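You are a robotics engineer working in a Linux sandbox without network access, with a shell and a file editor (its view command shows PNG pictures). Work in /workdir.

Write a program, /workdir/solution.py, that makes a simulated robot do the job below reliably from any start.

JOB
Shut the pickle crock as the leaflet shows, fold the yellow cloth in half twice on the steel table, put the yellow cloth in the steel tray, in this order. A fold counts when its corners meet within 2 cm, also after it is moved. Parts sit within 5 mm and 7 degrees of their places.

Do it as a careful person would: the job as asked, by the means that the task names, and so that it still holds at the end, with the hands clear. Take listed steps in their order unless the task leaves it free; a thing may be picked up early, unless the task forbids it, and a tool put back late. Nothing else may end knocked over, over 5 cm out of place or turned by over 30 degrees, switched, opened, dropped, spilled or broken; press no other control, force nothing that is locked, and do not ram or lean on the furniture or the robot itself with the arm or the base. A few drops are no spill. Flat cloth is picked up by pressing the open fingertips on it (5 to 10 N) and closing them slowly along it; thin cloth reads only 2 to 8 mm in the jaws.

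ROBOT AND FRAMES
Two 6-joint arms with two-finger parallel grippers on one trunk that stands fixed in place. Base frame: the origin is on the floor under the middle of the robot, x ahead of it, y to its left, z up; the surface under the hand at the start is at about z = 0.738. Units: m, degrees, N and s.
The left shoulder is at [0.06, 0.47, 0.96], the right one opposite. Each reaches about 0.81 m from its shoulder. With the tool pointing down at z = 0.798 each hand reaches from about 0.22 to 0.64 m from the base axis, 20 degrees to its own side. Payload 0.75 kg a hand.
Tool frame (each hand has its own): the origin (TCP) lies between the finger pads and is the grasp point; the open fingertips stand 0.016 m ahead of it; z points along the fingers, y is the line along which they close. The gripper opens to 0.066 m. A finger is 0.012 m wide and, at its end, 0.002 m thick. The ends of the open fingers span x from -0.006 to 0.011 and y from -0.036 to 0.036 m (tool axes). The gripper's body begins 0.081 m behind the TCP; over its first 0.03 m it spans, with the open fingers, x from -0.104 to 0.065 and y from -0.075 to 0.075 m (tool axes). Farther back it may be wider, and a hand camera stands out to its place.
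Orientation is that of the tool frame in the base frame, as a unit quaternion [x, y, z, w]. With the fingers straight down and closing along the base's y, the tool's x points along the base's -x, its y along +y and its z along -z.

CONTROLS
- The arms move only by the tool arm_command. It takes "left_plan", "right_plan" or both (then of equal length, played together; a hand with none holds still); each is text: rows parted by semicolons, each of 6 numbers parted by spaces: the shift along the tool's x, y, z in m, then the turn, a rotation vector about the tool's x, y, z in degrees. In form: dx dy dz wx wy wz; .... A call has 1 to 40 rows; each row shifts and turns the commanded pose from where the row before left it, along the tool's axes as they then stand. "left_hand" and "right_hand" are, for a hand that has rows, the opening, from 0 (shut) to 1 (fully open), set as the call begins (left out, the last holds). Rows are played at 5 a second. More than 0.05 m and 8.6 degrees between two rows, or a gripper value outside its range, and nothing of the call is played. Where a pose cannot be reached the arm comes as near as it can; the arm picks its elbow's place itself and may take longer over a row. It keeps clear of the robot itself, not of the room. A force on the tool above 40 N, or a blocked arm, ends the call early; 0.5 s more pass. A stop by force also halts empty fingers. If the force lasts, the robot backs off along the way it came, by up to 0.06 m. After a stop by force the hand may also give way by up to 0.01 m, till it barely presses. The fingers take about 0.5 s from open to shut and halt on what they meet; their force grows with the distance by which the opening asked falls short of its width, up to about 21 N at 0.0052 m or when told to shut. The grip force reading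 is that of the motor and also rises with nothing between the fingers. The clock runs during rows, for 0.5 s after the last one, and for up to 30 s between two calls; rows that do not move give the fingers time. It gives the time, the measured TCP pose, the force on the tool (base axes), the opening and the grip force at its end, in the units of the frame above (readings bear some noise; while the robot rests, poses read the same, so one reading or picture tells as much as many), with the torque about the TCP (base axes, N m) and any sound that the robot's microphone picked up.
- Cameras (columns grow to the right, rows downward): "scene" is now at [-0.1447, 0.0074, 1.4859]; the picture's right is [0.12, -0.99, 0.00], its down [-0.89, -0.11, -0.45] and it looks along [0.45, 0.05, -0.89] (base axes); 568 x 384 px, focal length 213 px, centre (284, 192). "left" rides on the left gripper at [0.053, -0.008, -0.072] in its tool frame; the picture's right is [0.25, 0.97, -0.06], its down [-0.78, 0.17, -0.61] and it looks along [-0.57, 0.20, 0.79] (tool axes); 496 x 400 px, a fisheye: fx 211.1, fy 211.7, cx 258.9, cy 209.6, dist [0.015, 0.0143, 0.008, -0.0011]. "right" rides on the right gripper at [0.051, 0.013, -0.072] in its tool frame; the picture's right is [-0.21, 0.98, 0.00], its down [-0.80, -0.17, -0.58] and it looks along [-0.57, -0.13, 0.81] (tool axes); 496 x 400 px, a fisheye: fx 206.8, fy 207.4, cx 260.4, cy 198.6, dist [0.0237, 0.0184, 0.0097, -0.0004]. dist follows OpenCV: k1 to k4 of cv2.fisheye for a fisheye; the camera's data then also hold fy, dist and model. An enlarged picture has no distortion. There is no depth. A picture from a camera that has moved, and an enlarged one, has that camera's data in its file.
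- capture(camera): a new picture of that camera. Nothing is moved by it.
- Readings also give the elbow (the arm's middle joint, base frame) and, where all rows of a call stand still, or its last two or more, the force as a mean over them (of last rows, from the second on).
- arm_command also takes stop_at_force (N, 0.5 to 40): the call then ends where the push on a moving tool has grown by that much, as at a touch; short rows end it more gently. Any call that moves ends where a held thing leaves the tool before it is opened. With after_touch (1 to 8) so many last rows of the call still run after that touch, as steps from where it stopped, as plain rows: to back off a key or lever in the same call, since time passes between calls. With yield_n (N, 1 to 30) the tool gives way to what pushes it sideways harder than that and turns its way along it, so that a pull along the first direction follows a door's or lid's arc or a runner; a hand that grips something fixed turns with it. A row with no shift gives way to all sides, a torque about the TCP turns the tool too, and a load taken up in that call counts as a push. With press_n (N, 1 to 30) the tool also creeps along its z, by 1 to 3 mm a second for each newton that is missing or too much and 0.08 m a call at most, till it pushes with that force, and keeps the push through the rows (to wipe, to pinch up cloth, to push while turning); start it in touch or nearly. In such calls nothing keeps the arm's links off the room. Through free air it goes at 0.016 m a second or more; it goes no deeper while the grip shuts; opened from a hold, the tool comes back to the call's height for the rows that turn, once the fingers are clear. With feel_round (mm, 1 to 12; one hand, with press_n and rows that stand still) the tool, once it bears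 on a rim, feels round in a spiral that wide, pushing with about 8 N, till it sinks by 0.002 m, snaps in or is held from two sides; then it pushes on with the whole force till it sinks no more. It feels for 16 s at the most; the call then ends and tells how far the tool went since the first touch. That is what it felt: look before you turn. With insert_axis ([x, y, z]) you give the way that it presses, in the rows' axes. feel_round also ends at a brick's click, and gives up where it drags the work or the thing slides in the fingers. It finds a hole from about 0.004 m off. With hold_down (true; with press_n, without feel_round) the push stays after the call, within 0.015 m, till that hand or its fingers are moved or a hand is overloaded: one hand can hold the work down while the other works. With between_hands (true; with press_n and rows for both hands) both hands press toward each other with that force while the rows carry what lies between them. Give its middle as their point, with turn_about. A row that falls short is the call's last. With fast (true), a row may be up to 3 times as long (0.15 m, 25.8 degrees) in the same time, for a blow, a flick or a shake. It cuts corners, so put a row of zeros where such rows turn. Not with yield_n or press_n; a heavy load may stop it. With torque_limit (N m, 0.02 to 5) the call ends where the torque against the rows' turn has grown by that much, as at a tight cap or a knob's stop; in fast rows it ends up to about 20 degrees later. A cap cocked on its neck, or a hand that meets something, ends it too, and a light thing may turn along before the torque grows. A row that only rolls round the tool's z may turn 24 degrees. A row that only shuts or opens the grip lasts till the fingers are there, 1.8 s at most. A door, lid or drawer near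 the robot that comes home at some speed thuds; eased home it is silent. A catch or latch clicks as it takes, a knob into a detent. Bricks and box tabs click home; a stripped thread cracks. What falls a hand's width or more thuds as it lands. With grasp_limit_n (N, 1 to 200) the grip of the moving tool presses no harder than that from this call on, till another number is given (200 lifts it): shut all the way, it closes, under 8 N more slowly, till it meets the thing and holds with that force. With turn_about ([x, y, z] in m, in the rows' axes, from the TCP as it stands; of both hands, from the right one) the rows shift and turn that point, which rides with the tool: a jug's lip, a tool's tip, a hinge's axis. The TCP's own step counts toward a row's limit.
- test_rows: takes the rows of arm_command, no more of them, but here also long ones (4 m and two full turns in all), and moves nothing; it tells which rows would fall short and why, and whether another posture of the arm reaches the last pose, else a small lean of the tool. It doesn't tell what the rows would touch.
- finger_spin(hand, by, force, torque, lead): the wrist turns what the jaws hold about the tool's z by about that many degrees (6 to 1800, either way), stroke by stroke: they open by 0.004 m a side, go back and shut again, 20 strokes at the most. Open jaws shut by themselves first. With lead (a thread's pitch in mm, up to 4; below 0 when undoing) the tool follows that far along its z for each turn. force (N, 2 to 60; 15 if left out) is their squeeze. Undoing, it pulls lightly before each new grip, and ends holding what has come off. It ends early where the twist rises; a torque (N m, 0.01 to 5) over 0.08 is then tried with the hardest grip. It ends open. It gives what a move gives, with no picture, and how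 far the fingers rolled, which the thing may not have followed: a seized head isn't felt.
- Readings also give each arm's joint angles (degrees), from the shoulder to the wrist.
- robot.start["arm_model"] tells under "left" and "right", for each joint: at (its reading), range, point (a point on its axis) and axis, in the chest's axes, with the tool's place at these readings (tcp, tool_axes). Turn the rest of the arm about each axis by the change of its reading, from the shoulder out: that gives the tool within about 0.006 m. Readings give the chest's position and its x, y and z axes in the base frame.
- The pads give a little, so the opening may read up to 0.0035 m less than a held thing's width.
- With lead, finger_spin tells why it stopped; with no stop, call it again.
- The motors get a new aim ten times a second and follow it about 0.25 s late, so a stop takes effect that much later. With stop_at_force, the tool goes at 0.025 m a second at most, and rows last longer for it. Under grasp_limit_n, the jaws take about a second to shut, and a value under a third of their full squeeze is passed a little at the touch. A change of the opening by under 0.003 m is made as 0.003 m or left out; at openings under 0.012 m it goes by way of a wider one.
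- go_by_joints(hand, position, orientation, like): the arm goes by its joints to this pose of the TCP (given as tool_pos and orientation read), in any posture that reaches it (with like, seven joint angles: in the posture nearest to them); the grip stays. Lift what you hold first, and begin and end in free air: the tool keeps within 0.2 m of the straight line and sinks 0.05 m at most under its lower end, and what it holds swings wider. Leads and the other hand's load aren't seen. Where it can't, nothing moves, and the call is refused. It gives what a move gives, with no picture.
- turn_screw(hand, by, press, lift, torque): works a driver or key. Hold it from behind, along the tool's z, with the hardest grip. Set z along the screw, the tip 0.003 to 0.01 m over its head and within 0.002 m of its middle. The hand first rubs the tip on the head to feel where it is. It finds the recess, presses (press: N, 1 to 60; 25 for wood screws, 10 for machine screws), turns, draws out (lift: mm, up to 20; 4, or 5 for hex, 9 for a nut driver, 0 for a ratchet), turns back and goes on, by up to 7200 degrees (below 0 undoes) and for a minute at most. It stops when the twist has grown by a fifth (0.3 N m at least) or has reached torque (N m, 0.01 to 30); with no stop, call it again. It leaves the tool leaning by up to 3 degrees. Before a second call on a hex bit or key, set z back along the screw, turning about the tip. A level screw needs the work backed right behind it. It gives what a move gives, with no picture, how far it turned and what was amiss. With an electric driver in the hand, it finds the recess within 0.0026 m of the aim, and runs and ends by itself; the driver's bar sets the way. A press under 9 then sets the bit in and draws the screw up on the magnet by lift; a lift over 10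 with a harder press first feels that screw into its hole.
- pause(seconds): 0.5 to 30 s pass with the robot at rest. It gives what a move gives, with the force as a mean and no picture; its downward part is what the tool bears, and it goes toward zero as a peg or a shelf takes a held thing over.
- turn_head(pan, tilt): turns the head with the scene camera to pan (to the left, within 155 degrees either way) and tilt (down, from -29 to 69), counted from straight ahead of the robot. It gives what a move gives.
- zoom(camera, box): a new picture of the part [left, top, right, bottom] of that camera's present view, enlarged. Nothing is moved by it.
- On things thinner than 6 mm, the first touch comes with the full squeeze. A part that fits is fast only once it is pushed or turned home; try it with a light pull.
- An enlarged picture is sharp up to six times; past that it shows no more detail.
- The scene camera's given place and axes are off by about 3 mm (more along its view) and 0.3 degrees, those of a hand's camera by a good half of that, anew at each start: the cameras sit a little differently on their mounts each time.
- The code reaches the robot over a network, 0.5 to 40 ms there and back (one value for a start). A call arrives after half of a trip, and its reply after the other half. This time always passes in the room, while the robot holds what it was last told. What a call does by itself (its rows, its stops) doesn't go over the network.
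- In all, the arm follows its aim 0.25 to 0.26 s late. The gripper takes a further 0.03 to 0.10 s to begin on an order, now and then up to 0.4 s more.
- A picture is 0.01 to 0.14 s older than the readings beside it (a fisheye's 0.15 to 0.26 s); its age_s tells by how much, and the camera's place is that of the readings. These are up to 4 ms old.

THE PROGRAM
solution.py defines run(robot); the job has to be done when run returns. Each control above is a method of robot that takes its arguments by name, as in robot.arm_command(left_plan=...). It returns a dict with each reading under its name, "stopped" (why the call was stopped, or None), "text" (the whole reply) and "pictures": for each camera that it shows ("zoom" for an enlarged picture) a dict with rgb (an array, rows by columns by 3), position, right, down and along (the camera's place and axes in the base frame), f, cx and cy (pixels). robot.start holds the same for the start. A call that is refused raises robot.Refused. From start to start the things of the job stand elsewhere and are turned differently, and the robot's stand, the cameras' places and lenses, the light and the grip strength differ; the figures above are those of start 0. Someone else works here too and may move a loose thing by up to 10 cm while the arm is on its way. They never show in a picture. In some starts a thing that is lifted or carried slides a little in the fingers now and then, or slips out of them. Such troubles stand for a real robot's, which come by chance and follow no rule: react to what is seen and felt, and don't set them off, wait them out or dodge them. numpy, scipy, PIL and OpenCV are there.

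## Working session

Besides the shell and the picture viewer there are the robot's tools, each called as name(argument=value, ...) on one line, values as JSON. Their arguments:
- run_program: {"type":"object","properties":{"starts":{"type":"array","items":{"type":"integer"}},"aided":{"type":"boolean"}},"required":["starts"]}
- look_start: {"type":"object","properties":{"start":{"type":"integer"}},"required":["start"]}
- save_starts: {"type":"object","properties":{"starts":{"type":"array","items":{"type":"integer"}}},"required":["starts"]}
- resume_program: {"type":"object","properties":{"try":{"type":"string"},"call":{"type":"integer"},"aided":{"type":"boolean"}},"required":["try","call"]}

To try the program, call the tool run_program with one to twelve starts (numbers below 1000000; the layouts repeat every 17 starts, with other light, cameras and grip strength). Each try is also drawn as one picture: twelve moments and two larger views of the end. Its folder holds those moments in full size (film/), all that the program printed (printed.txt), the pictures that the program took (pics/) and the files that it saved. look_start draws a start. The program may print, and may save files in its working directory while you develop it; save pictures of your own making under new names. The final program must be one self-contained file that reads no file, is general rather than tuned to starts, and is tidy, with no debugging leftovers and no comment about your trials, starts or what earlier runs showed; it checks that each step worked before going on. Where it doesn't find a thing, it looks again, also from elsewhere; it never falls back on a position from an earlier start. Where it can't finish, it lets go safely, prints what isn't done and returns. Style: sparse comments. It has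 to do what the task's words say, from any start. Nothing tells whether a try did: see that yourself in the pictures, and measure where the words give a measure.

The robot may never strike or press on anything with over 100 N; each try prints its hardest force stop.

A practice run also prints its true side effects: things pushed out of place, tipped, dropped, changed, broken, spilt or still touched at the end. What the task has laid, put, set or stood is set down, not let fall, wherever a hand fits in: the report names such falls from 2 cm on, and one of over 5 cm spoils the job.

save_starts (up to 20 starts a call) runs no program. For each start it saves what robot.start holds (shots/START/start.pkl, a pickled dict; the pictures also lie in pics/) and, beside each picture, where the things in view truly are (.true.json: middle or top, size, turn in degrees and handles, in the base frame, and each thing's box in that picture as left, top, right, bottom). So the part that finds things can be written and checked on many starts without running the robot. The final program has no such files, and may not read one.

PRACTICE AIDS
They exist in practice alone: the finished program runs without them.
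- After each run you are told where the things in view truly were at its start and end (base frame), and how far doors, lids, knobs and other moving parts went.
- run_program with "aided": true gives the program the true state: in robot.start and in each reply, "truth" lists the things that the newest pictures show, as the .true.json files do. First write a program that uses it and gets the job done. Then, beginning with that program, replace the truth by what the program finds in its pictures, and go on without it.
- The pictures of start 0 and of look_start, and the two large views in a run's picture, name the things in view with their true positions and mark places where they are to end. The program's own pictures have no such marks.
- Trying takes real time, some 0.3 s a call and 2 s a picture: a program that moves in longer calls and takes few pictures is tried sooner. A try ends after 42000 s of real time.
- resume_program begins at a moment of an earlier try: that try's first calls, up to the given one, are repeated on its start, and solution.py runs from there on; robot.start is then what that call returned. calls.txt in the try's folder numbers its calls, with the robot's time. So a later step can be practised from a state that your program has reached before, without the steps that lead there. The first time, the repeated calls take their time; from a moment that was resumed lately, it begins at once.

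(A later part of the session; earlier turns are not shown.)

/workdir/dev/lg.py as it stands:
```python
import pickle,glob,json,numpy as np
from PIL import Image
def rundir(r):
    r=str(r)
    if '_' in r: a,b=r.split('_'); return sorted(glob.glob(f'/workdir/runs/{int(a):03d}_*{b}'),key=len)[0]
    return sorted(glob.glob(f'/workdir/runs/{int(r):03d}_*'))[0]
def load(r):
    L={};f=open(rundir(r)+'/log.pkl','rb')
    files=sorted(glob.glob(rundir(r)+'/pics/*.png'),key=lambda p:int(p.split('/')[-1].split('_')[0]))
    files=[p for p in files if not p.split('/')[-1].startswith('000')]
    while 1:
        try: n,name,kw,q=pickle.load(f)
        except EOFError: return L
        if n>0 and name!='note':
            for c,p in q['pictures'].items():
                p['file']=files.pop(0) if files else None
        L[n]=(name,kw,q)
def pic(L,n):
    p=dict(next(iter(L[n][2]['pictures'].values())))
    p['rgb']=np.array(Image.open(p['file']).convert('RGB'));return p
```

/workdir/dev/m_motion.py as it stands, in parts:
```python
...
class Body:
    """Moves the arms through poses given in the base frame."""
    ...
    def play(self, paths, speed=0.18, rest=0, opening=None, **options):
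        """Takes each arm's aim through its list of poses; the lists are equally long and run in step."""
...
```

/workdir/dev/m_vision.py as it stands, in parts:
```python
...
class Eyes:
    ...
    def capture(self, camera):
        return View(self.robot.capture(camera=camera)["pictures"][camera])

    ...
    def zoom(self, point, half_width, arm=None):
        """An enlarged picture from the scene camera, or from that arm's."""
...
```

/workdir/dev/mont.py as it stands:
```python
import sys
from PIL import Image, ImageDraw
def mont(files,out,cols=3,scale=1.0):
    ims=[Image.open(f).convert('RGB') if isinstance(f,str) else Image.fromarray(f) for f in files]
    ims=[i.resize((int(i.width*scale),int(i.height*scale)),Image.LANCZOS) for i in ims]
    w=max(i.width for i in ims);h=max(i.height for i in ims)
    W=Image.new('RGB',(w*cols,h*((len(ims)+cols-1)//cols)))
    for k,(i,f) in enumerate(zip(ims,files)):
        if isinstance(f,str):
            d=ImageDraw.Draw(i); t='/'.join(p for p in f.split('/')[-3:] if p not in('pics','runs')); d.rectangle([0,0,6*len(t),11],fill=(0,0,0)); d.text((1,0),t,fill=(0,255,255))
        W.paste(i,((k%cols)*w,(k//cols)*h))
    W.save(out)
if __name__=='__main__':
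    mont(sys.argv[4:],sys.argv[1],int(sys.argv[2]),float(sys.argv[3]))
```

View /workdir/runs/108_start100/film.png

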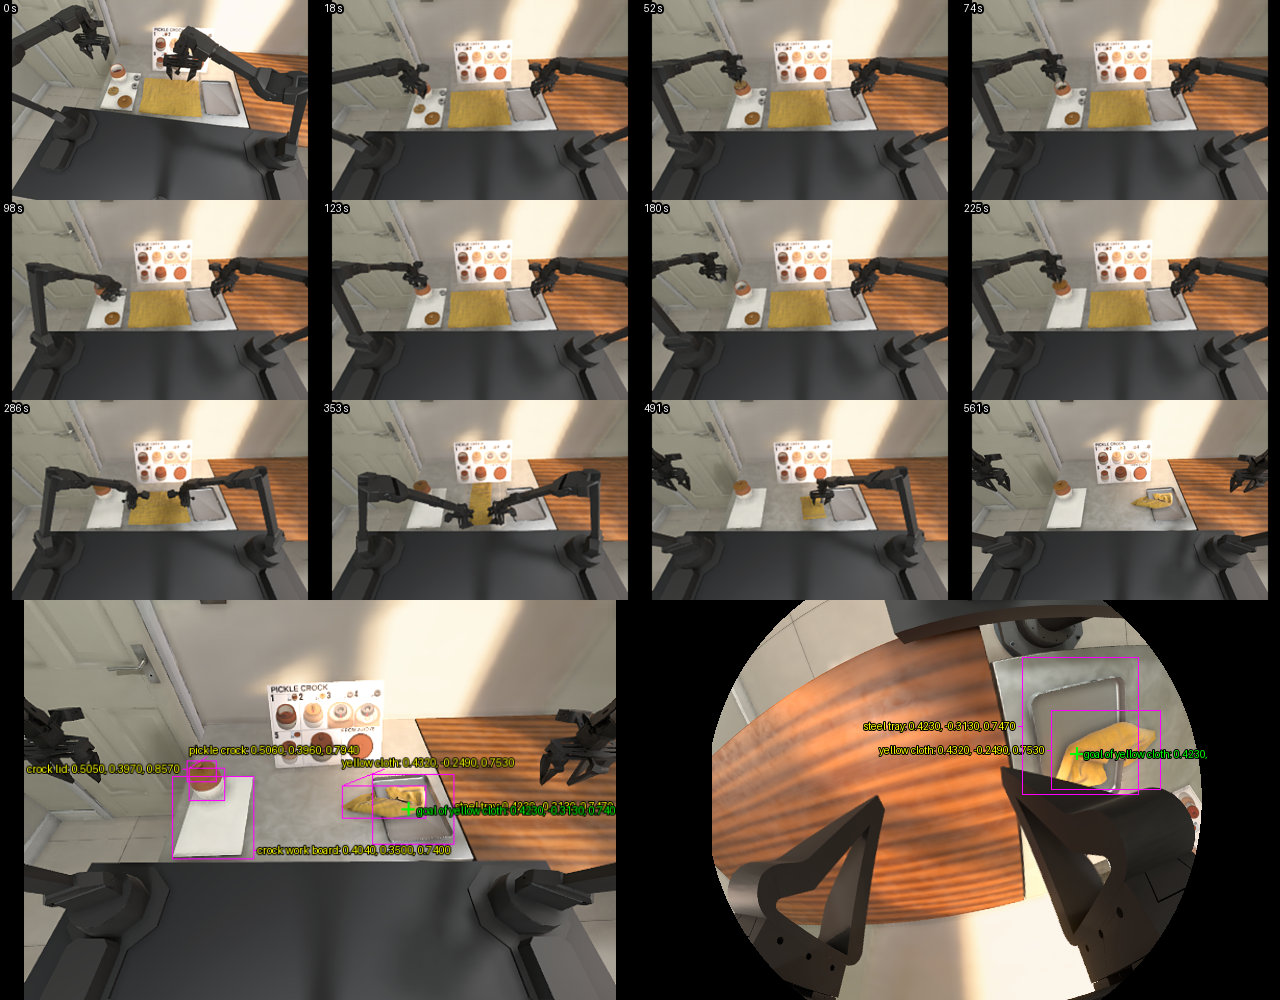

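```bash
cd /workdir/dev && cat m_crock.py; tail -60 ../runs/108_start100/calls.txt | cut -c1-150 | awk '{print $1,$2,$3,$4,$5,$6}' | tr '\n' ';'; ls ../runs/108_start100/pics | tail -20
```

```text
# ---------------------------------------------------------------- shutting the crock

PAD = np.array([0.002, 0.0, 0.008])
UPRIGHT_REACH = 0.56
MOST_LEAN_IN_CROCK = 0.3
FINGER_DEPTH = 0.006
SEATS = ((DISC, -0.045), (RING, -0.039), (RING, -0.022), (LID, -0.007))


class Crock:
    """Puts the parts in as the leaflet shows. `held` is the part in the hand, in the tool's frame."""

    def __init__(self, bench):
        self.bench, self.body, self.eyes = bench, bench.body, bench.eyes
        self.arm = self.body.left if bench.board[1] > 0 else self.body.right
        self.clear_height = bench.board[2] + 0.18
        self.places = {shape: [] for shape in (CROCK, DISC, RING, LID)}
        self.held = self.home = None
        self.seated, self.misses = [], []

    def lean_for(self, point):
        return np.arcsin(np.clip((length(level(point - self.arm.shoulder)) - UPRIGHT_REACH) / HAND_LENGTH, 0, 0.53))

    def above(self, point, z):
        pos, rot = at_height(point, z), attitude(self.arm.bearing(point), self.lean_for(point))
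        return self.arm.within_reach(pos, rot), rot

    def travel(self, pos, rot, **options):
        """Goes over everything on the table to a pose."""
        arm = self.arm
        path = [(arm.within_reach(at_height(p, max(p[2], self.clear_height)), r), r) for p, r in ((arm.pos, arm.rot), (pos, rot))]
        self.body.move({arm: path + [(pos, rot)]}, 0.12 if self.held else 0.2, rest=2, **options)

    def views(self):
        self.bench.park([self.arm])
        yield self.eyes.zoom(self.bench.board + [0.03, 0, 0], 0.3)
        for offset in product((0.22, 0.06, -0.1), (-0.07, 0.07), [0]):
            point = self.bench.board + offset
            self.travel(*self.above(point, self.clear_height + 0.05))
            yield self.eyes.zoom(point, 0.15, self.arm)

    def find(self, wanted):
        """Notes where all things lie, from one viewpoint after another until the wanted one shows."""
        for view in self.views():
            for shape in self.places:
                found = spot(view, shape, self.bench.board + [0.05, 0, 0], (0.3, 0.22), self.bench.warmth(view))
                found = [p for p in found if sum(length(p - miss) < 0.004 for miss in self.misses) < 2]
                for crock in self.places[CROCK] if shape is not CROCK else ():
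                    mouth = crock + CROCK.height * UP
                    found = [p for p in found if length(view.point(view.pixel(p + 0.008 * UP), mouth[2]) - mouth) > 0.046]
                if found or shape is not CROCK or shape is wanted:
                    self.places[shape] = found[:2 if shape is RING and len(self.seated) < 2 else 1]
            dbg('find', wanted.name[-4:], *[I(p[:2]) for p in self.places[wanted]])
            if self.places[wanted] and self.places[CROCK]:
                return min(self.places[wanted], key=lambda p: length(p - self.arm.shoulder))
        self.misses = []
        raise Setback(f"the {wanted.name} is not in sight")

    def measure(self, shape, place):
        """Fits the thing near `place` in the hand camera's picture."""
        view = self.eyes.zoom(place + shape.edges[0][0][0][1] * UP, shape.radius + 0.045, self.arm)
        found = spot(view, shape, place, (0.02, 0.02), self.bench.warmth(view))
        if found:
            guess = Thing(shape, min(found, key=lambda p: length(p - place)), UP)
            astride = -0.004 < self.bench.off_board(guess.foot) < shape.radius + 0.002
            thing, share = max((fit_thing(view, guess, (0.01, 0.003, 0.08 if astride else 0.003), reach)
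                                for reach in (0.005, 0.01)), key=lambda fit: fit[1])
            spy_thing('measure', thing, share)
            if share > 0.3:
                return thing
        self.misses.append(place)
        raise Setback(f"the {shape.name} is not where it was")

    def gaps(self, pos, rot, skip=None):
        """The room between a hand at this pose and the table, the board and each thing but the one at `skip`."""
        if not (self.arm.reaches(pos, rot) and self.arm.reaches(pos + 0.05 * UP, rot)):
            return np.zeros(1)
        points, bench = pos + rot.apply(HAND_POINTS), self.bench
        gaps = [points[:, 2] - bench.table + 0.006, np.maximum(bench.off_board(points), points[:, 2] - bench.board[2] + 0.008)]
        gaps += [np.maximum(length(level(points - place)) - shape.radius, points[:, 2] - place[2] - shape.height)
                 for shape, places in self.places.items() for place in places
                 if skip is None or length(level(place - skip)) > 0.04]
        return np.min(gaps, axis=1)

    def plan_grasp(self, thing):
        """The pose that reaches the part with most room, and leans least from what the crock will need."""
        need, best = self.lean_for(self.places[CROCK][0]), (np.inf, None)
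        for turn, lean in product(np.radians(np.arange(-135, 136, 15)), need + np.radians(np.arange(-20, 50, 4))):
            rot = swing(UP, thing.axis) * attitude(self.arm.bearing(thing.foot) + turn, lean)
            pos = thing.at(thing.shape.grip_height + 0.002 * abs(lean)) - rot.apply(PAD)
            gaps = self.gaps(pos, rot, thing.foot)
            cost = 0.1 * abs(turn) + abs(lean - need) + 0.3 * (lean < need - 0.01) + 60 * np.maximum(0.018 - gaps, 0)[2:].sum()
            if gaps.min() > 0.005 and cost < best[0]:
                best = cost, (pos, rot)
        return best[1]

    def pick(self, shape, place):
        arm = self.arm
        self.travel(*self.above(place, self.clear_height - 0.04), opening=FULL_OPENING)
        thing = self.measure(shape, place)
        grasp = self.plan_grasp(thing)
        if not grasp:
            self.make_way(thing)
            raise Setback(f"the hand cannot get at the {shape.name}")
        pos, rot = grasp
        self.travel(pos + 0.045 * UP, rot)
        first, thing = thing, self.measure(shape, thing.foot)
        if length(level(thing.foot - first.foot)) > 0.012:
            raise Setback(f"the {shape.name} has moved")
        pos = pos + thing.foot - first.foot
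        self.body.settle({arm: (pos + 0.004 * UP, rot)})
        self.body.shift({arm: min(pos[2] - arm.pos[2], 0) * UP}, rest=1)
        spy_grasp(thing, arm.pos - pos)
        self.body.grip([arm], shape.grip_width + 0.008, 2)
        self.body.grip([arm], 0, 4)
        self.check_grip(shape)
        self.hold(Thing(shape, thing.foot, first.axis))
        self.body.move({arm: [(pos + 0.05 * UP, rot)]}, 0.06)

    def hold(self, thing):
        back = self.arm.rot.inv()
        self.held = Thing(thing.shape, back.apply(thing.foot - self.arm.pos), back.apply(thing.axis))

    def check_grip(self, shape):
        if abs(self.arm.width - shape.grip_width) > 0.004:
            raise Setback(f"the {shape.name} is not well in the fingers")

    def measure_held(self):
        arm, held = self.arm, self.held
        self.check_grip(held.shape)
        guess = Thing(held.shape, arm.pos + arm.rot.apply(held.foot), arm.rot.apply(held.axis))
        view = self.eyes.zoom(guess.at(0.008), held.shape.radius + 0.016, arm)
        thing, share = fit_thing(view, guess, (0.004, 0.004, 0.05), 0.008)
        spy_thing('held', thing, share, I(thing.foot - guess.foot), round(arm.width * 1000, 1))
        if share < 0.3:
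            raise Setback(f"the {held.shape.name} has shifted in the fingers")
        self.hold(thing)

    def standing(self, foot, turn=0.0):
        """The pose at which the held part stands upright on `foot`, or as nearly as the hand can lean."""
        rot = attitude(self.arm.bearing(foot) + turn)
        lean = swing(rot.apply(self.held.axis), UP).as_rotvec()
        rot = Rot.from_rotvec(unit(lean) * min(length(lean), 0.7)) * rot
        return foot - rot.apply(self.held.foot), rot

    def lower(self, foot, least, most, turn=0.0):
        """Takes the held part down from `foot` until something bears it; tells whether it got `least` far."""
        arm, (pos, rot) = self.arm, self.standing(foot, turn)
        self.body.settle({arm: (pos, rot)}, 0.0012, 6)
        spy_over(self.held, arm.pos - pos)
        free = arm.force
        for _ in range(int(most / 0.003) + 6):
            depth, felt = pos[2] - arm.pos[2], arm.force - free
            if felt[2] > (3 if depth > least else 9) or depth > most:
                break
            step = np.clip(level(felt) / 4000, -0.001, 0.001) - 0.0025 * UP if felt[2] > 1 else -0.004 * UP
            self.body.shift({arm: step}, 0.02, rest=2)
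        dbg('lower', I(arm.pos - pos), I(least), arm.force - free)
        return pos[2] - arm.pos[2] > least

    def release(self, opening=FULL_OPENING):
        arm, self.held = self.arm, None
        self.body.grip([arm], opening, 4)
        out = 0.005 * direction(arm.bearing(arm.pos))
        self.body.move({arm: [(arm.pos + out + up * UP, arm.rot) for up in (0.02, 0.07)]}, 0.06)

    def put_aside(self):
        """Stands the held part on the freest spot of the board."""
        radius = self.held.shape.radius
        spots = grid(self.bench.board, self.bench.board_yaw, 0.155 - radius, 0.1 - radius, 0.015).reshape(-1, 3)
        room = [length(level(spots - place)) - shape.radius - 0.04 * (shape is CROCK)
                for shape, places in self.places.items() for place in places]
        room.append(0.2 - abs(length(level(spots - self.arm.shoulder)) - 0.42))
        for foot, turn in product(spots[np.argsort(-np.min(room, axis=0))], (0, -0.7, 0.7, -1.4, 1.4)):
            if self.gaps(*self.standing(foot, turn)).min() > 0.007:
                self.travel(*self.standing(foot + 0.04 * UP, turn))
                self.lower(foot + 0.008 * UP, 0.0, 0.02, turn)
                self.release(0.06)
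                return foot
        raise Setback("there is no free spot on the board")

    def make_way(self, thing):
        """Draws the crock nearer by its rim, if it bars the way to the thing."""
        arm, place = self.arm, self.places[CROCK][0]
        for way in np.outer((-0.03, -0.05, -0.07), direction(self.bench.board_yaw)):
            self.places[CROCK] = [place + way]
            if self.plan_grasp(thing):
                break
        else:
            return
        self.travel(*self.above(place, self.clear_height))
        rot = attitude(arm.bearing(place), self.lean_for(place))
        crock = self.measure(CROCK, place)
        self.home = crock.foot if self.home is None else self.home
        rim = crock.at(CROCK.height - 0.008) + rot.apply([0, -0.044 * arm.side, 0])
        self.travel(rim + 0.045 * UP, rot, opening=0.026)
        self.body.settle({arm: (rim, rot)})
        self.body.grip([arm], 0, 4)
        if arm.width > 0.004:
            self.body.move({arm: [(rim + step, rot) for step in (0.045 * UP, way + 0.045 * UP, way + 0.012 * UP)]}, 0.03, rest=2)
        self.release(0.026)

    def see_shut(self, place):
        """Where the crock stands, provided that its mouth shows the lid's colour all over."""
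        for view in self.views():
            warmth = self.bench.warmth(view)
            for guess in (place, *spot(view, SHUT_CROCK, place, (0.06, 0.06), warmth)):
                crock, share = fit_thing(view, Thing(SHUT_CROCK, guess, UP), (0.02, 0.0002, 0.001), 0.03)
                mouth = view.pixel(grid(crock.at(CROCK.height), 0, 0.03, 0.03, 0.003))
                dbg('shut', I(crock.foot - place), share, np.mean(sample(warmth, mouth) > 0.3))
                if share > 0.6 and np.mean(sample(warmth, mouth) > 0.3) > 0.85:
                    return crock.foot
        raise Setback("the lid is not seen on the crock")

    def push_home(self, place):
        """Slides the crock back to where it stood with both fingertips, low on its side."""
        way = level(self.home - place)
        roll = np.copysign(0.25, heading(way) - self.arm.bearing(place))
        rot = Rot.from_rotvec(roll * unit(way)) * attitude(heading(way), 0.55)
        tips = place + 0.031 * UP - 0.052 * unit(way)
        self.travel(tips - 0.03 * unit(way), rot, opening=0.05)
        self.body.move({self.arm: [(tips + way, rot), (tips - 0.02 * unit(way), rot)]}, 0.03)
        return self.see_shut(self.home)

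    def sight_crock(self):
        """Holds the part beside the crock's rim, where the hand camera sees both."""
        place = self.places[CROCK][0]
        out = place - self.arm.shoulder
        beside = self.arm.shoulder + Rot.from_euler("z", 0.11 * self.arm.side / length(level(out))).apply(out)
        self.travel(*self.standing(beside + (CROCK.height + 0.03) * UP))
        self.measure_held()
        crock = self.measure(CROCK, place)
        self.places[CROCK] = [crock.foot]
        return crock

    def insert(self):
        """Lowers the held part into the crock; tells whether it got to the depth where it belongs."""
        shape, rim = self.held.shape, self.sight_crock().at(CROCK.height)
        seat = SEATS[len(self.seated)][1]
        if shape is RING:
            entry, most = level(self.seated[0]) / 2, FINGER_DEPTH + self.held.foot[2]
            least = min(-seat, most) - 0.005
        else:
            entry, most = 0.005 * UP, 0.015 - seat
            least = (0.0035 if shape is LID else 0.0) - seat
        if not self.lower(rim + entry, least, most):
            return False
        self.check_grip(shape)
        self.seated.append(self.arm.pos + self.arm.rot.apply(self.held.foot) - rim)
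        self.release(0.053)
        return True

    def empty_hand(self):
        if self.held and self.arm.width > 0.004:
            self.find(CROCK)
            self.put_aside()
        elif self.arm.width < 0.05:
            self.release()

    def put_in(self, count):
        """Puts in the next part, unless that many are in."""
        self.empty_hand()
        if len(self.seated) >= count:
            return
        shape = SEATS[count - 1][0]
        self.pick(shape, self.find(shape))
        if self.held.tilt > MOST_LEAN_IN_CROCK or not self.arm.reaches(*self.standing(self.places[CROCK][0] + 0.13 * UP)):
            self.find(CROCK)
            self.pick(shape, self.put_aside())
        if not any(self.insert() for _ in range(2)):
            raise Setback(f"the {shape.name} does not go in")

    def shut(self):
        for count in range(1, len(SEATS) + 1):
            persist(lambda: self.put_in(count), 7)
        place = self.see_shut(self.places[CROCK][0])
        for _ in range(3):
            if self.home is not None and length(level(place - self.home)) > 0.036:
                place = self.push_home(place)
307 483.8 s zoom  ;308 483.9 s zoom  ;309 484.6 s zoom  ;310 488.2 s arm_command  ;311 490.6 s arm_command  ;312 490.6 s zoom  ;313 493.2 s arm_command  ;314 494.7 s arm_command  ;315 496.2 s arm_command  ;316 497.8 s arm_command  ;317 499.3 s arm_command  ;318 500.9 s arm_command  ;319 502.4 s arm_command  ;320 503.9 s arm_command  ;321 505.4 s arm_command  ;322 506.2 s arm_command  ;323 506.9 s arm_command  ;324 508.4 s arm_command  ;325 509.8 s arm_command  ;326 511.1 s arm_command  ;327 512.1 s arm_command  ;328 512.8 s arm_command  ;329 513.7 s arm_command  ;330 514.7 s arm_command  ;331 515.9 s arm_command  ;332 516.7 s arm_command  ;333 517.4 s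 arm_command  ;334 518.2 s arm_command  ;335 519.7 s arm_command  ;336 521.2 s arm_command  ;337 521.2 s zoom  ;338 527.4 s arm_command  ;339 528.4 s arm_command  ;340 529.9 s arm_command  ;341 531.6 s arm_command  ;342 534.0 s arm_command  ;343 534.0 s zoom  ;344 534.1 s zoom  ;345 534.1 s zoom  ;346 534.8 s zoom  ;347 537.6 s arm_command  ;348 540.0 s arm_command  ;349 540.0 s zoom  ;350 543.0 s arm_command  ;351 543.0 s zoom  ;352 543.0 s zoom  ;353 543.1 s zoom  ;354 543.8 s zoom  ;355 546.6 s arm_command  ;356 548.9 s arm_command  ;357 548.9 s zoom  ;358 551.9 s arm_command  ;359 551.9 s zoom  ;360 552.0 s zoom  ;361 552.0 s zoom  ;362 552.7 s zoom  ;363 555.7 s arm_command  ;364 558.1 s arm_command  ;365 558.1 s zoom  ;366 561.0 s arm_command  ;397_zoom.json
397_zoom.png
398_zoom.json
398_zoom.png
399_zoom.json
399_zoom.png
400_zoom.json
400_zoom.png
404_zoom.json
404_zoom.png
406_zoom.json
406_zoom.png
407_zoom.json
407_zoom.png
408_zoom.json
408_zoom.png
409_zoom.json
409_zoom.png
412_zoom.json
412_zoom.png
```

```bash
cd /workdir/dev && cat show.py; ls ../runs/108_start100/pics | grep png | tail -45 | tr '\n' ' '; echo; ls ../runs/108_start102/pics | grep png | tail -40 | tr '\n' ' '; ls ../runs/108_start102/
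```

```text
import sys
from lg import *; from mont import mont
# show.py cols scale run:n,n,n run:n..  (n may be a-b)
F=[]
for a in sys.argv[3:]:
    r,ns=a.split(':');L=load(r)
    for n in ns.split(','):
        lo,hi=(n.split('-')*2)[:2]
        F+=[next(iter(L[k][2]['pictures'].values()))['file'] for k in range(int(lo),int(hi)+1) if k in L and L[k][2]['pictures']]
mont(F,'/workdir/v/a.png',int(sys.argv[1]),float(sys.argv[2]))
176_zoom.png 188_zoom.png 190_zoom.png 191_zoom.png 229_zoom.png 230_zoom.png 246_zoom.png 247_zoom.png 250_zoom.png 251_zoom.png 281_zoom.png 283_zoom.png 286_zoom.png 288_zoom.png 298_zoom.png 299_zoom.png 316_zoom.png 317_zoom.png 332_zoom.png 333_zoom.png 335_zoom.png 336_zoom.png 337_zoom.png 338_zoom.png 350_zoom.png 351_zoom.png 352_zoom.png 353_zoom.png 357_zoom.png 383_zoom.png 389_zoom.png 390_zoom.png 391_zoom.png 392_zoom.png 395_zoom.png 397_zoom.png 398_zoom.png 399_zoom.png 400_zoom.png 404_zoom.png 406_zoom.png 407_zoom.png 408_zoom.png 409_zoom.png 412_zoom.png 
006_zoom.png 007_zoom.png 008_zoom.png 010_left.png 011_right.png 014_left.png 015_right.png 017_left.png 018_right.png 020_left.png 021_right.png 024_left.png 025_right.png 027_zoom.png 030_zoom.png 032_zoom.png 042_zoom.png 043_zoom.png 066_zoom.png 068_zoom.png 071_zoom.png 073_zoom.png 076_zoom.png 078_zoom.png 087_zoom.png 097_zoom.png 100_zoom.png 108_zoom.png 109_zoom.png 125_zoom.png 127_zoom.png 130_zoom.png 138_zoom.png 140_zoom.png 142_zoom.png 144_zoom.png 147_zoom.png 149_zoom.png 151_zoom.png 153_zoom.png calls.txt
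film
film.png
pics
printed.txt
solution.py
```

```bash
cd /workdir/dev && cat > pm.py <<'EOF'
import sys,glob
from mont import mont
# pm.py cols scale RUN_startS n n n  (picture file numbers)
F=[glob.glob(f'/workdir/runs/{sys.argv[3]}/pics/{int(n):03d}_*.png')[0] for n in sys.argv[4:]]
mont(F,'/workdir/v/a.png',int(sys.argv[1]),float(sys.argv[2]))
EOF
python pm.py 4 0.45 108_start100 298 316 332 335 350 357 383 390; python -c "
from PIL import Image;print(Image.open('/workdir/v/a.png').size)"
```

```text
(1020, 446)
```

View /workdir/v/a.png

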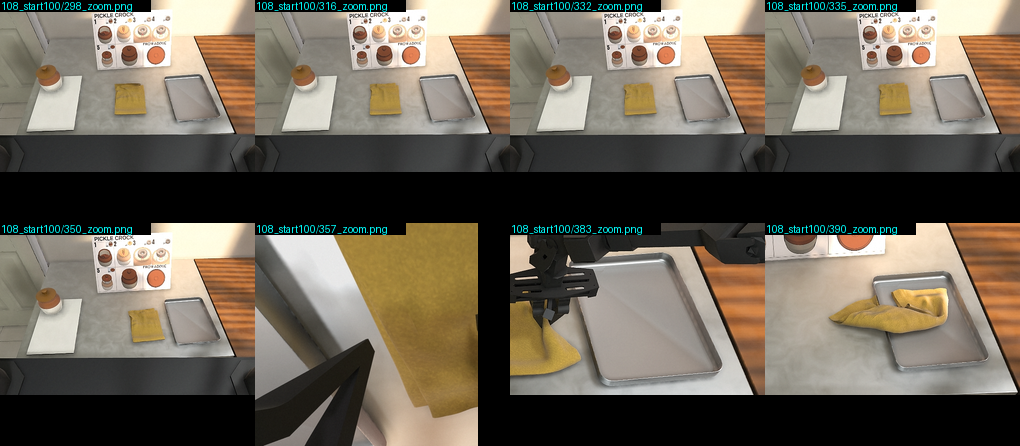

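```bash
cd /workdir/dev && for r in 096 106; do for d in ../runs/${r}_start*; do grep -h -E "pinch|trim|press" $d/dbg.txt | tail -3 | tr '\n' ' '; echo; done; done; cat > ../solution.py <<'EOF'
def run(robot):
    s=robot.start
    print({k:v for k,v in s.items() if k.startswith('right') and 'angles' not in k})
    robot.capture(camera='right')
    robot.zoom(camera='scene',box=[290,150,390,250])
EOF
```

```text
318 trim [0 1] 337 press 17 z-2 r-1 352 pinch [4.2] [15] 
354 trim [0 0] 363 press 8 z-3 r-1 378 pinch [6.] [9] 
392 trim [ 0 -2] 402 press 9 z-5 r-2 417 pinch [6.7] [2] 
335 trim [0 0] 348 press 12 z-4 r-2 363 pinch [4.6] [9] 
369 trim [0 1] 383 press 13 z-3 r-2 398 pinch [6.9] [15] 
375 trim [0 1] 382 press 6 z-3 r0 397 pinch [4.9] [11] 
389 trim [0 2] 401 press 11 z-4 r-2 416 pinch [3.8] [12] 
297 trim [-1  2] 304 press 6 z-3 r-1 319 pinch [4.2] [12] 
341 trim [0 0] 352 press 10 z-2 r-2 367 pinch [4.2] [12] 
374 trim [0 2] 380 press 5 z-3 r-1 395 pinch [7.4] [14] 
301 trim [ 0 -1] 312 press 10 z-5 r-2 327 pinch [3.6] [12] 
344 trim [ 0 -1] 353 press 8 z-2 r-1 368 pinch [4.6] [12] 
200 trim [0 1] 212 press 11 z-2 r-2 227 pinch [3.9] [6] 
253 trim [0 1] 259 press 5 z-3 r-1 274 pinch [4.6] [12] 
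191 trim [0 3] 203 press 11 z-5 r-2 218 pinch [6.5] [10] 
216 trim [0 2] 223 press 6 z-3 r-1 238 pinch [4.3] [12] 
190 trim [-1 -2] 207 press 16 z-7 r-1 222 pinch [3.6] [10] 
201 trim [0 0] 225 press 23 z-3 r-2 240 pinch [7.3] [12] 
199 trim [0 0] 206 press 6 z-4 r-1 221 pinch [10.4] [15] 
193 trim [0 0] 200 press 6 z-3 r-1 215 pinch [4.5] [12] 
187 trim [0 0] 196 press 8 z-3 r-2 211 pinch [4.3] [13] 
197 trim [-1 -3] 207 press 8 z-5 r-1 222 pinch [6.6] [8] 
206 trim [0 0] 216 press 9 z-2 r-2 231 pinch [6.3] [10] 
187 trim [1 4] 207 press 19 z-5 r-2 222 pinch [5.6] [7] 
```

resume_program(try="108_start100", call=336)

```text
start 100: the program ran to its end; ended at 521 s after 2 calls; force stops 0; side effects: drying cloth is still touched; picture: runs/109_start100/film.png
truly, at the start (base frame, m): wooden disc middle [0.378, 0.405, 0.765], turned -88.0 degrees; stone ring middle [0.437, 0.264, 0.753], turned -109.0 degrees; stone ring middle [0.518, 0.269, 0.753], turned -73.0 degrees; crock lid middle [0.302, 0.3, 0.765], turned -88.0 degrees; yellow cloth middle [0.397, 0.006, 0.737], its own corners [[0.24, 0.195, 0.737], [0.259, -0.201, 0.741], [0.556, -0.184, 0.737], [0.535, 0.213, 0.738]], 100% lying open; steel table top [0.572, 0.021, 0.736], turned -88.0 degrees; cloth tray top [0.423, -0.313, 0.74], turned -85.0 degrees; pickle crock middle [0.506, 0.396, 0.794], turned -88.0 degrees; crock work board middle [0.404, 0.35, 0.74], turned -88.0 degrees; steel tray middle [0.423, -0.313, 0.747], turned -85.0 degrees
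truly, at the end (base frame, m): wooden disc middle [0.507, 0.395, 0.819], turned -86.0 degrees; stone ring middle [0.507, 0.397, 0.813], turned -175.0 degrees; stone ring middle [0.508, 0.395, 0.83], turned -141.0 degrees; crock lid middle [0.505, 0.397, 0.857], turned -61.0 degrees; yellow cloth middle [0.392, -0.11, 0.747], its own corners [[0.477, -0.046, 0.738], [0.487, -0.039, 0.738], [0.473, -0.041, 0.741], [0.478, -0.05, 0.737]], 21% lying open; steel table top [0.572, 0.021, 0.736], turned -88.0 degrees; cloth tray top [0.423, -0.313, 0.74], turned -85.0 degrees; steel tray middle [0.423, -0.313, 0.747], turned -85.0 degrees; pickle crock leaflet middle [0.732, -0.032, 0.869], turned -85.0 degrees; pickle crock middle [0.506, 0.396, 0.794], turned -88.0 degrees; crock work board middle [0.404, 0.35, 0.74], turned -88.0 degrees
{'right_tool_pos': [0.4004, -0.141, 0.7677], 'right_orientation': [-0.057, 0.998, 0.006, -0.019], 'right_wrist_force': [4.2, 3.9, -3.3], 'right_ft_torque': [0.03, -0.05, 0.0], 'right_gripper_width': 0.0078, 'right_grip_force': 23.3, 'right_elbow': [0.2338, -0.3059, 1.15], "right joints allow a turn about the tool's z of": [140.0, -210.0]}
```

resume_program(try="108_start100", call=321)

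```text
start 100: the program ran to its end; ended at 506 s after 2 calls; force stops 0; side effects: drying cloth is still touched; picture: runs/110_start100/film.png
truly, at the start (base frame, m): wooden disc middle [0.378, 0.405, 0.765], turned -88.0 degrees; stone ring middle [0.437, 0.264, 0.753], turned -109.0 degrees; stone ring middle [0.518, 0.269, 0.753], turned -73.0 degrees; crock lid middle [0.302, 0.3, 0.765], turned -88.0 degrees; yellow cloth middle [0.397, 0.006, 0.737], its own corners [[0.24, 0.195, 0.737], [0.259, -0.201, 0.741], [0.556, -0.184, 0.737], [0.535, 0.213, 0.738]], 100% lying open; steel table top [0.572, 0.021, 0.736], turned -88.0 degrees; cloth tray top [0.423, -0.313, 0.74], turned -85.0 degrees; pickle crock middle [0.506, 0.396, 0.794], turned -88.0 degrees; crock work board middle [0.404, 0.35, 0.74], turned -88.0 degrees; steel tray middle [0.423, -0.313, 0.747], turned -85.0 degrees
truly, at the end (base frame, m): wooden disc middle [0.507, 0.395, 0.819], turned -86.0 degrees; stone ring middle [0.507, 0.397, 0.813], turned -175.0 degrees; stone ring middle [0.508, 0.395, 0.83], turned -141.0 degrees; crock lid middle [0.505, 0.397, 0.857], turned -61.0 degrees; yellow cloth middle [0.395, -0.088, 0.74], its own corners [[0.475, -0.011, 0.738], [0.484, -0.003, 0.738], [0.471, -0.006, 0.741], [0.477, -0.014, 0.737]], 26% lying open; steel table top [0.572, 0.021, 0.736], turned -88.0 degrees; cloth tray top [0.423, -0.313, 0.74], turned -85.0 degrees; steel tray middle [0.423, -0.313, 0.747], turned -85.0 degrees; pickle crock leaflet middle [0.732, -0.032, 0.869], turned -85.0 degrees; pickle crock middle [0.506, 0.396, 0.794], turned -88.0 degrees; crock work board middle [0.404, 0.35, 0.74], turned -88.0 degrees
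{'right_tool_pos': [0.4048, -0.1411, 0.7545], 'right_orientation': [-0.054, 0.998, 0.022, -0.007], 'right_wrist_force': [-4.0, -3.6, 13.8], 'right_mean force': [-3.71, -4.14, 13.77], 'right_ft_torque': [0.07, 0.07, -0.05], 'right_gripper_width': 0.066, 'right_grip_force': 0.0, 'right_elbow': [0.2388, -0.306, 1.1461], "right joints allow a turn about the tool's z of": [140.0, -210.0]}
```

```bash
cd /workdir/dev && ls ../runs/109_start100/pics | tail -4; ls ../runs/110_start100/pics | tail -4; cat mont.py; python - <<'EOF'
import glob
from mont import mont
F=['/workdir/runs/108_start100/pics/357_zoom.png']+sorted(glob.glob('/workdir/runs/110_start100/pics/*.png'))[-2:]+['/workdir/runs/108_start100/pics/351_zoom.png']+sorted(glob.glob('/workdir/runs/109_start100/pics/*.png'))[-2:]
mont(F,'/workdir/v/a.png',3,.8)
EOF
```

```text
384_right.json
384_right.png
385_zoom.json
385_zoom.png
368_right.json
368_right.png
369_zoom.json
369_zoom.png
import sys
from PIL import Image, ImageDraw
def mont(files,out,cols=3,scale=1.0):
    ims=[Image.open(f).convert('RGB') if isinstance(f,str) else Image.fromarray(f) for f in files]
    ims=[i.resize((int(i.width*scale),int(i.height*scale)),Image.LANCZOS) for i in ims]
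    w=max(i.width for i in ims);h=max(i.height for i in ims)
    W=Image.new('RGB',(w*cols,h*((len(ims)+cols-1)//cols)))
    for k,(i,f) in enumerate(zip(ims,files)):
        if isinstance(f,str):
            d=ImageDraw.Draw(i); t='/'.join(p for p in f.split('/')[-3:] if p not in('pics','runs')); d.rectangle([0,0,6*len(t),11],fill=(0,0,0)); d.text((1,0),t,fill=(0,255,255))
        W.paste(i,((k%cols)*w,(k//cols)*h))
    W.save(out)
if __name__=='__main__':
    mont(sys.argv[4:],sys.argv[1],int(sys.argv[2]),float(sys.argv[3]))
```

View /workdir/v/a.png

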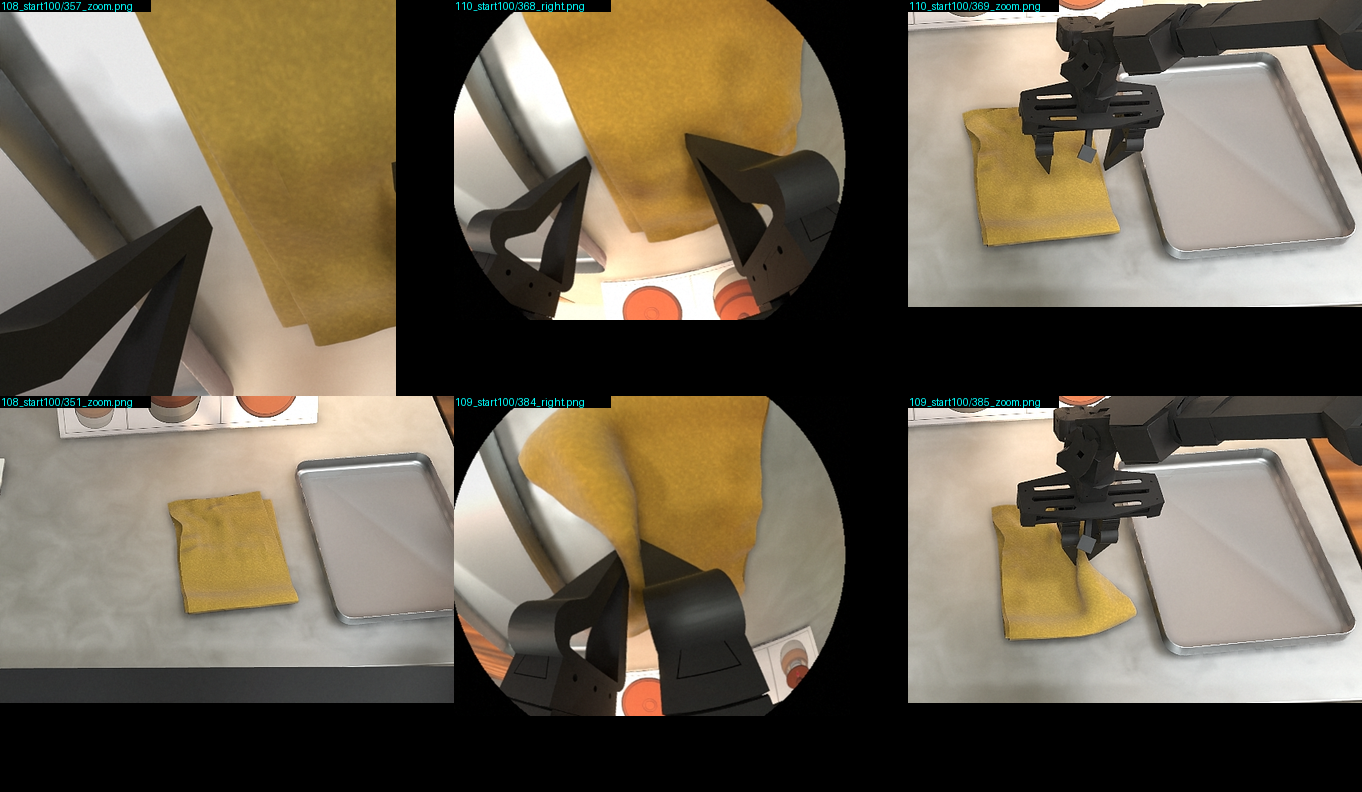

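```bash
cd /workdir/dev && cat > r33.py <<'EOF'

def dbg(*a): pass
def run(robot):
    s=robot.start
    s['arm_model']={h:{'point':[0,[.06,.47*k,0]]} for h,k in (('left',1),('right',-1))}
    b=Body(robot);a=b.right;p0,R=a.aim
    def rep():
        r=robot.zoom(camera='scene',box=[290,150,390,250]);robot.capture(camera='right')
        t=[t for t in r['truth'] if t['name']=='yellow cloth'][0]
        print((1000*(a.pos-p0)).round(),a.width,(1000*np.array(t['own_corners'])[[3,0,1,2]]).round().astype(int).tolist(),a.force)
    rep()
    for d in ([.008,0,.0],[.008,-.005,.02],[.009,-.013,.045],[.011,-.04,.044],[.014,-.075,.043],[.017,-.113,.042],[.022,-.173,.023]):
        b.play({a:[(p0+d,R)]},.06,still=True);rep()
EOF
cat m_motion.py r33.py > ../solution.py
```

```text
(no output)
```

resume_program(try="108_start100", call=336, aided=true)

```text
start 100: the program ran to its end; ended at 530 s after 23 calls; force stops 0; side effects: drying cloth is still touched; picture: runs/111_start100/film.png
truly, at the start (base frame, m): wooden disc middle [0.378, 0.405, 0.765], turned -88.0 degrees; stone ring middle [0.437, 0.264, 0.753], turned -109.0 degrees; stone ring middle [0.518, 0.269, 0.753], turned -73.0 degrees; crock lid middle [0.302, 0.3, 0.765], turned -88.0 degrees; yellow cloth middle [0.397, 0.006, 0.737], its own corners [[0.24, 0.195, 0.737], [0.259, -0.201, 0.741], [0.556, -0.184, 0.737], [0.535, 0.213, 0.738]], 100% lying open; steel table top [0.572, 0.021, 0.736], turned -88.0 degrees; cloth tray top [0.423, -0.313, 0.74], turned -85.0 degrees; pickle crock middle [0.506, 0.396, 0.794], turned -88.0 degrees; crock work board middle [0.404, 0.35, 0.74], turned -88.0 degrees; steel tray middle [0.423, -0.313, 0.747], turned -85.0 degrees
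truly, at the end (base frame, m): crock lid middle [0.505, 0.397, 0.857], turned -61.0 degrees; yellow cloth middle [0.422, -0.22, 0.76], its own corners [[0.478, -0.089, 0.739], [0.509, -0.225, 0.741], [0.499, -0.226, 0.743], [0.476, -0.083, 0.737]], 25% lying open; steel table top [0.572, 0.021, 0.736], turned -88.0 degrees; steel tray middle [0.423, -0.313, 0.747], turned -85.0 degrees; pickle crock middle [0.506, 0.396, 0.794], turned -88.0 degrees; crock work board middle [0.404, 0.35, 0.74], turned -88.0 degrees; pickle crock leaflet middle [0.732, -0.032, 0.869], turned -85.0 degrees
[0. 0. 0.] 0.0078 [[478, -50, 737], [477, -46, 738], [487, -39, 738], [473, -41, 741]] [ 4.2  3.9 -3.3]
[ 3. -2.  2.] 0.0078 [[479, -51, 737], [477, -46, 738], [487, -40, 738], [473, -41, 741]] [-2.6 -2.  -0.9]
[ 5. -3. 19.] 0.0078 [[480, -56, 737], [478, -52, 738], [489, -47, 739], [475, -48, 741]] [ 2.6  3.1 -1.6]
[  8. -11.  45.] 0.0078 [[488, -78, 737], [486, -74, 738], [496, -79, 738], [483, -78, 742]] [ 3.4  4.1 -2.9]
[  9. -38.  44.] 0.0078 [[488, -78, 737], [487, -74, 738], [503, -116, 739], [490, -113, 742]] [ 4.1  4.4 -2.5]
[ 12. -73.  45.] 0.0078 [[488, -78, 737], [486, -73, 738], [501, -138, 739], [487, -137, 742]] [ 4.5  3.4 -2. ]
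[  16. -111.   44.] 0.0078 [[479, -81, 737], [477, -81, 739], [492, -155, 741], [478, -157, 743]] [ 4.1  2.9 -2. ]
[  22. -169.   26.] 0.0078 [[476, -83, 737], [478, -89, 739], [509, -225, 741], [499, -226, 743]] [ 4.2  1.6 -2.6]
```

```bash
cd /workdir/dev && python - <<'EOF'
import glob
from mont import mont
F=sorted(glob.glob('/workdir/runs/111_start100/pics/*.png'))[-14:]
F=F[0::2][1:7]+F[1::2][1:7]
mont(F[:3]+F[6:9]+F[3:6]+F[9:],'/workdir/v/a.png',6,.45)
EOF
```

```text
(no output)
```

View /workdir/v/a.png

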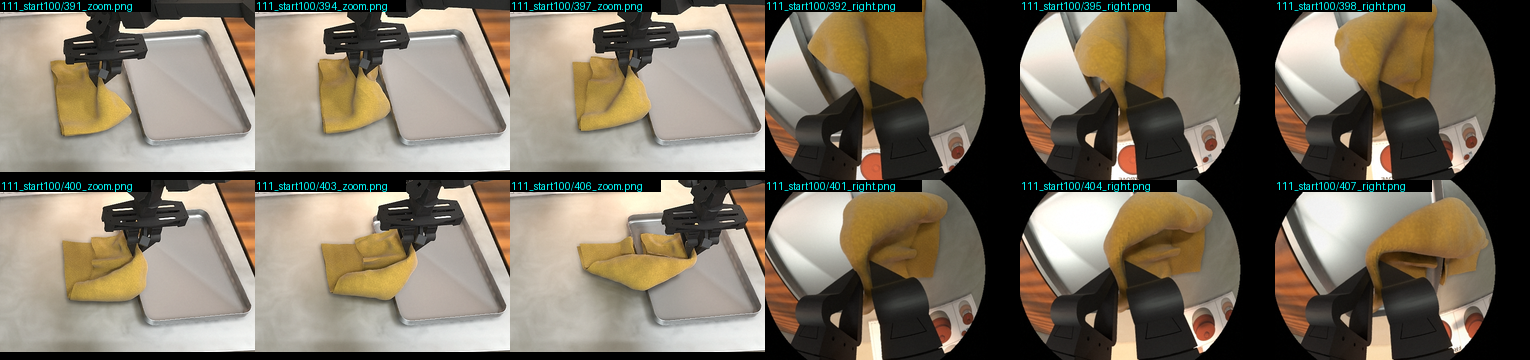

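```bash
cd /workdir; cat dev/a80.py
```

```text
import glob,re,numpy as np,sys
for d in sorted(glob.glob('/workdir/runs/*_start*')):
    r=int(d.split('/')[-1][:3])
    if r<int(sys.argv[1]): continue
    try: L=[re.sub(r'\[ +','[',l).split(None,2) for l in open(d+'/dbg.txt')]
    except: continue
    L=[l for l in L if len(l)==3]
    tags=[l[1] for l in L]
    if 'TRAY' not in tags or 'FOLD2' not in tags: continue
    i=tags.index('FOLD2');g=lambda l:[np.array(v.split(),float) for v in re.findall(r'\[(.*?)\]',l[2])]
    a=g(L[i]);b=g(L[tags.index('TRAY')])
    p=[l for l in L[i:] if l[1]=='pinch'];lag=[l for l in L[i:] if l[1]=='lag'];pr=[l for l in L[i:] if l[1]=='press']
    print(d.split('/')[-1].replace('start',''),'C3',(b[0]-a[0]).astype(int),'C1',(b[2]-a[2]).astype(int),'C2-1',(b[1]-a[1]-b[2]+a[2]).astype(int),p[-1][2].strip(),g(lag[-1])[0].astype(int) if lag else '',b[-1].astype(int))
```

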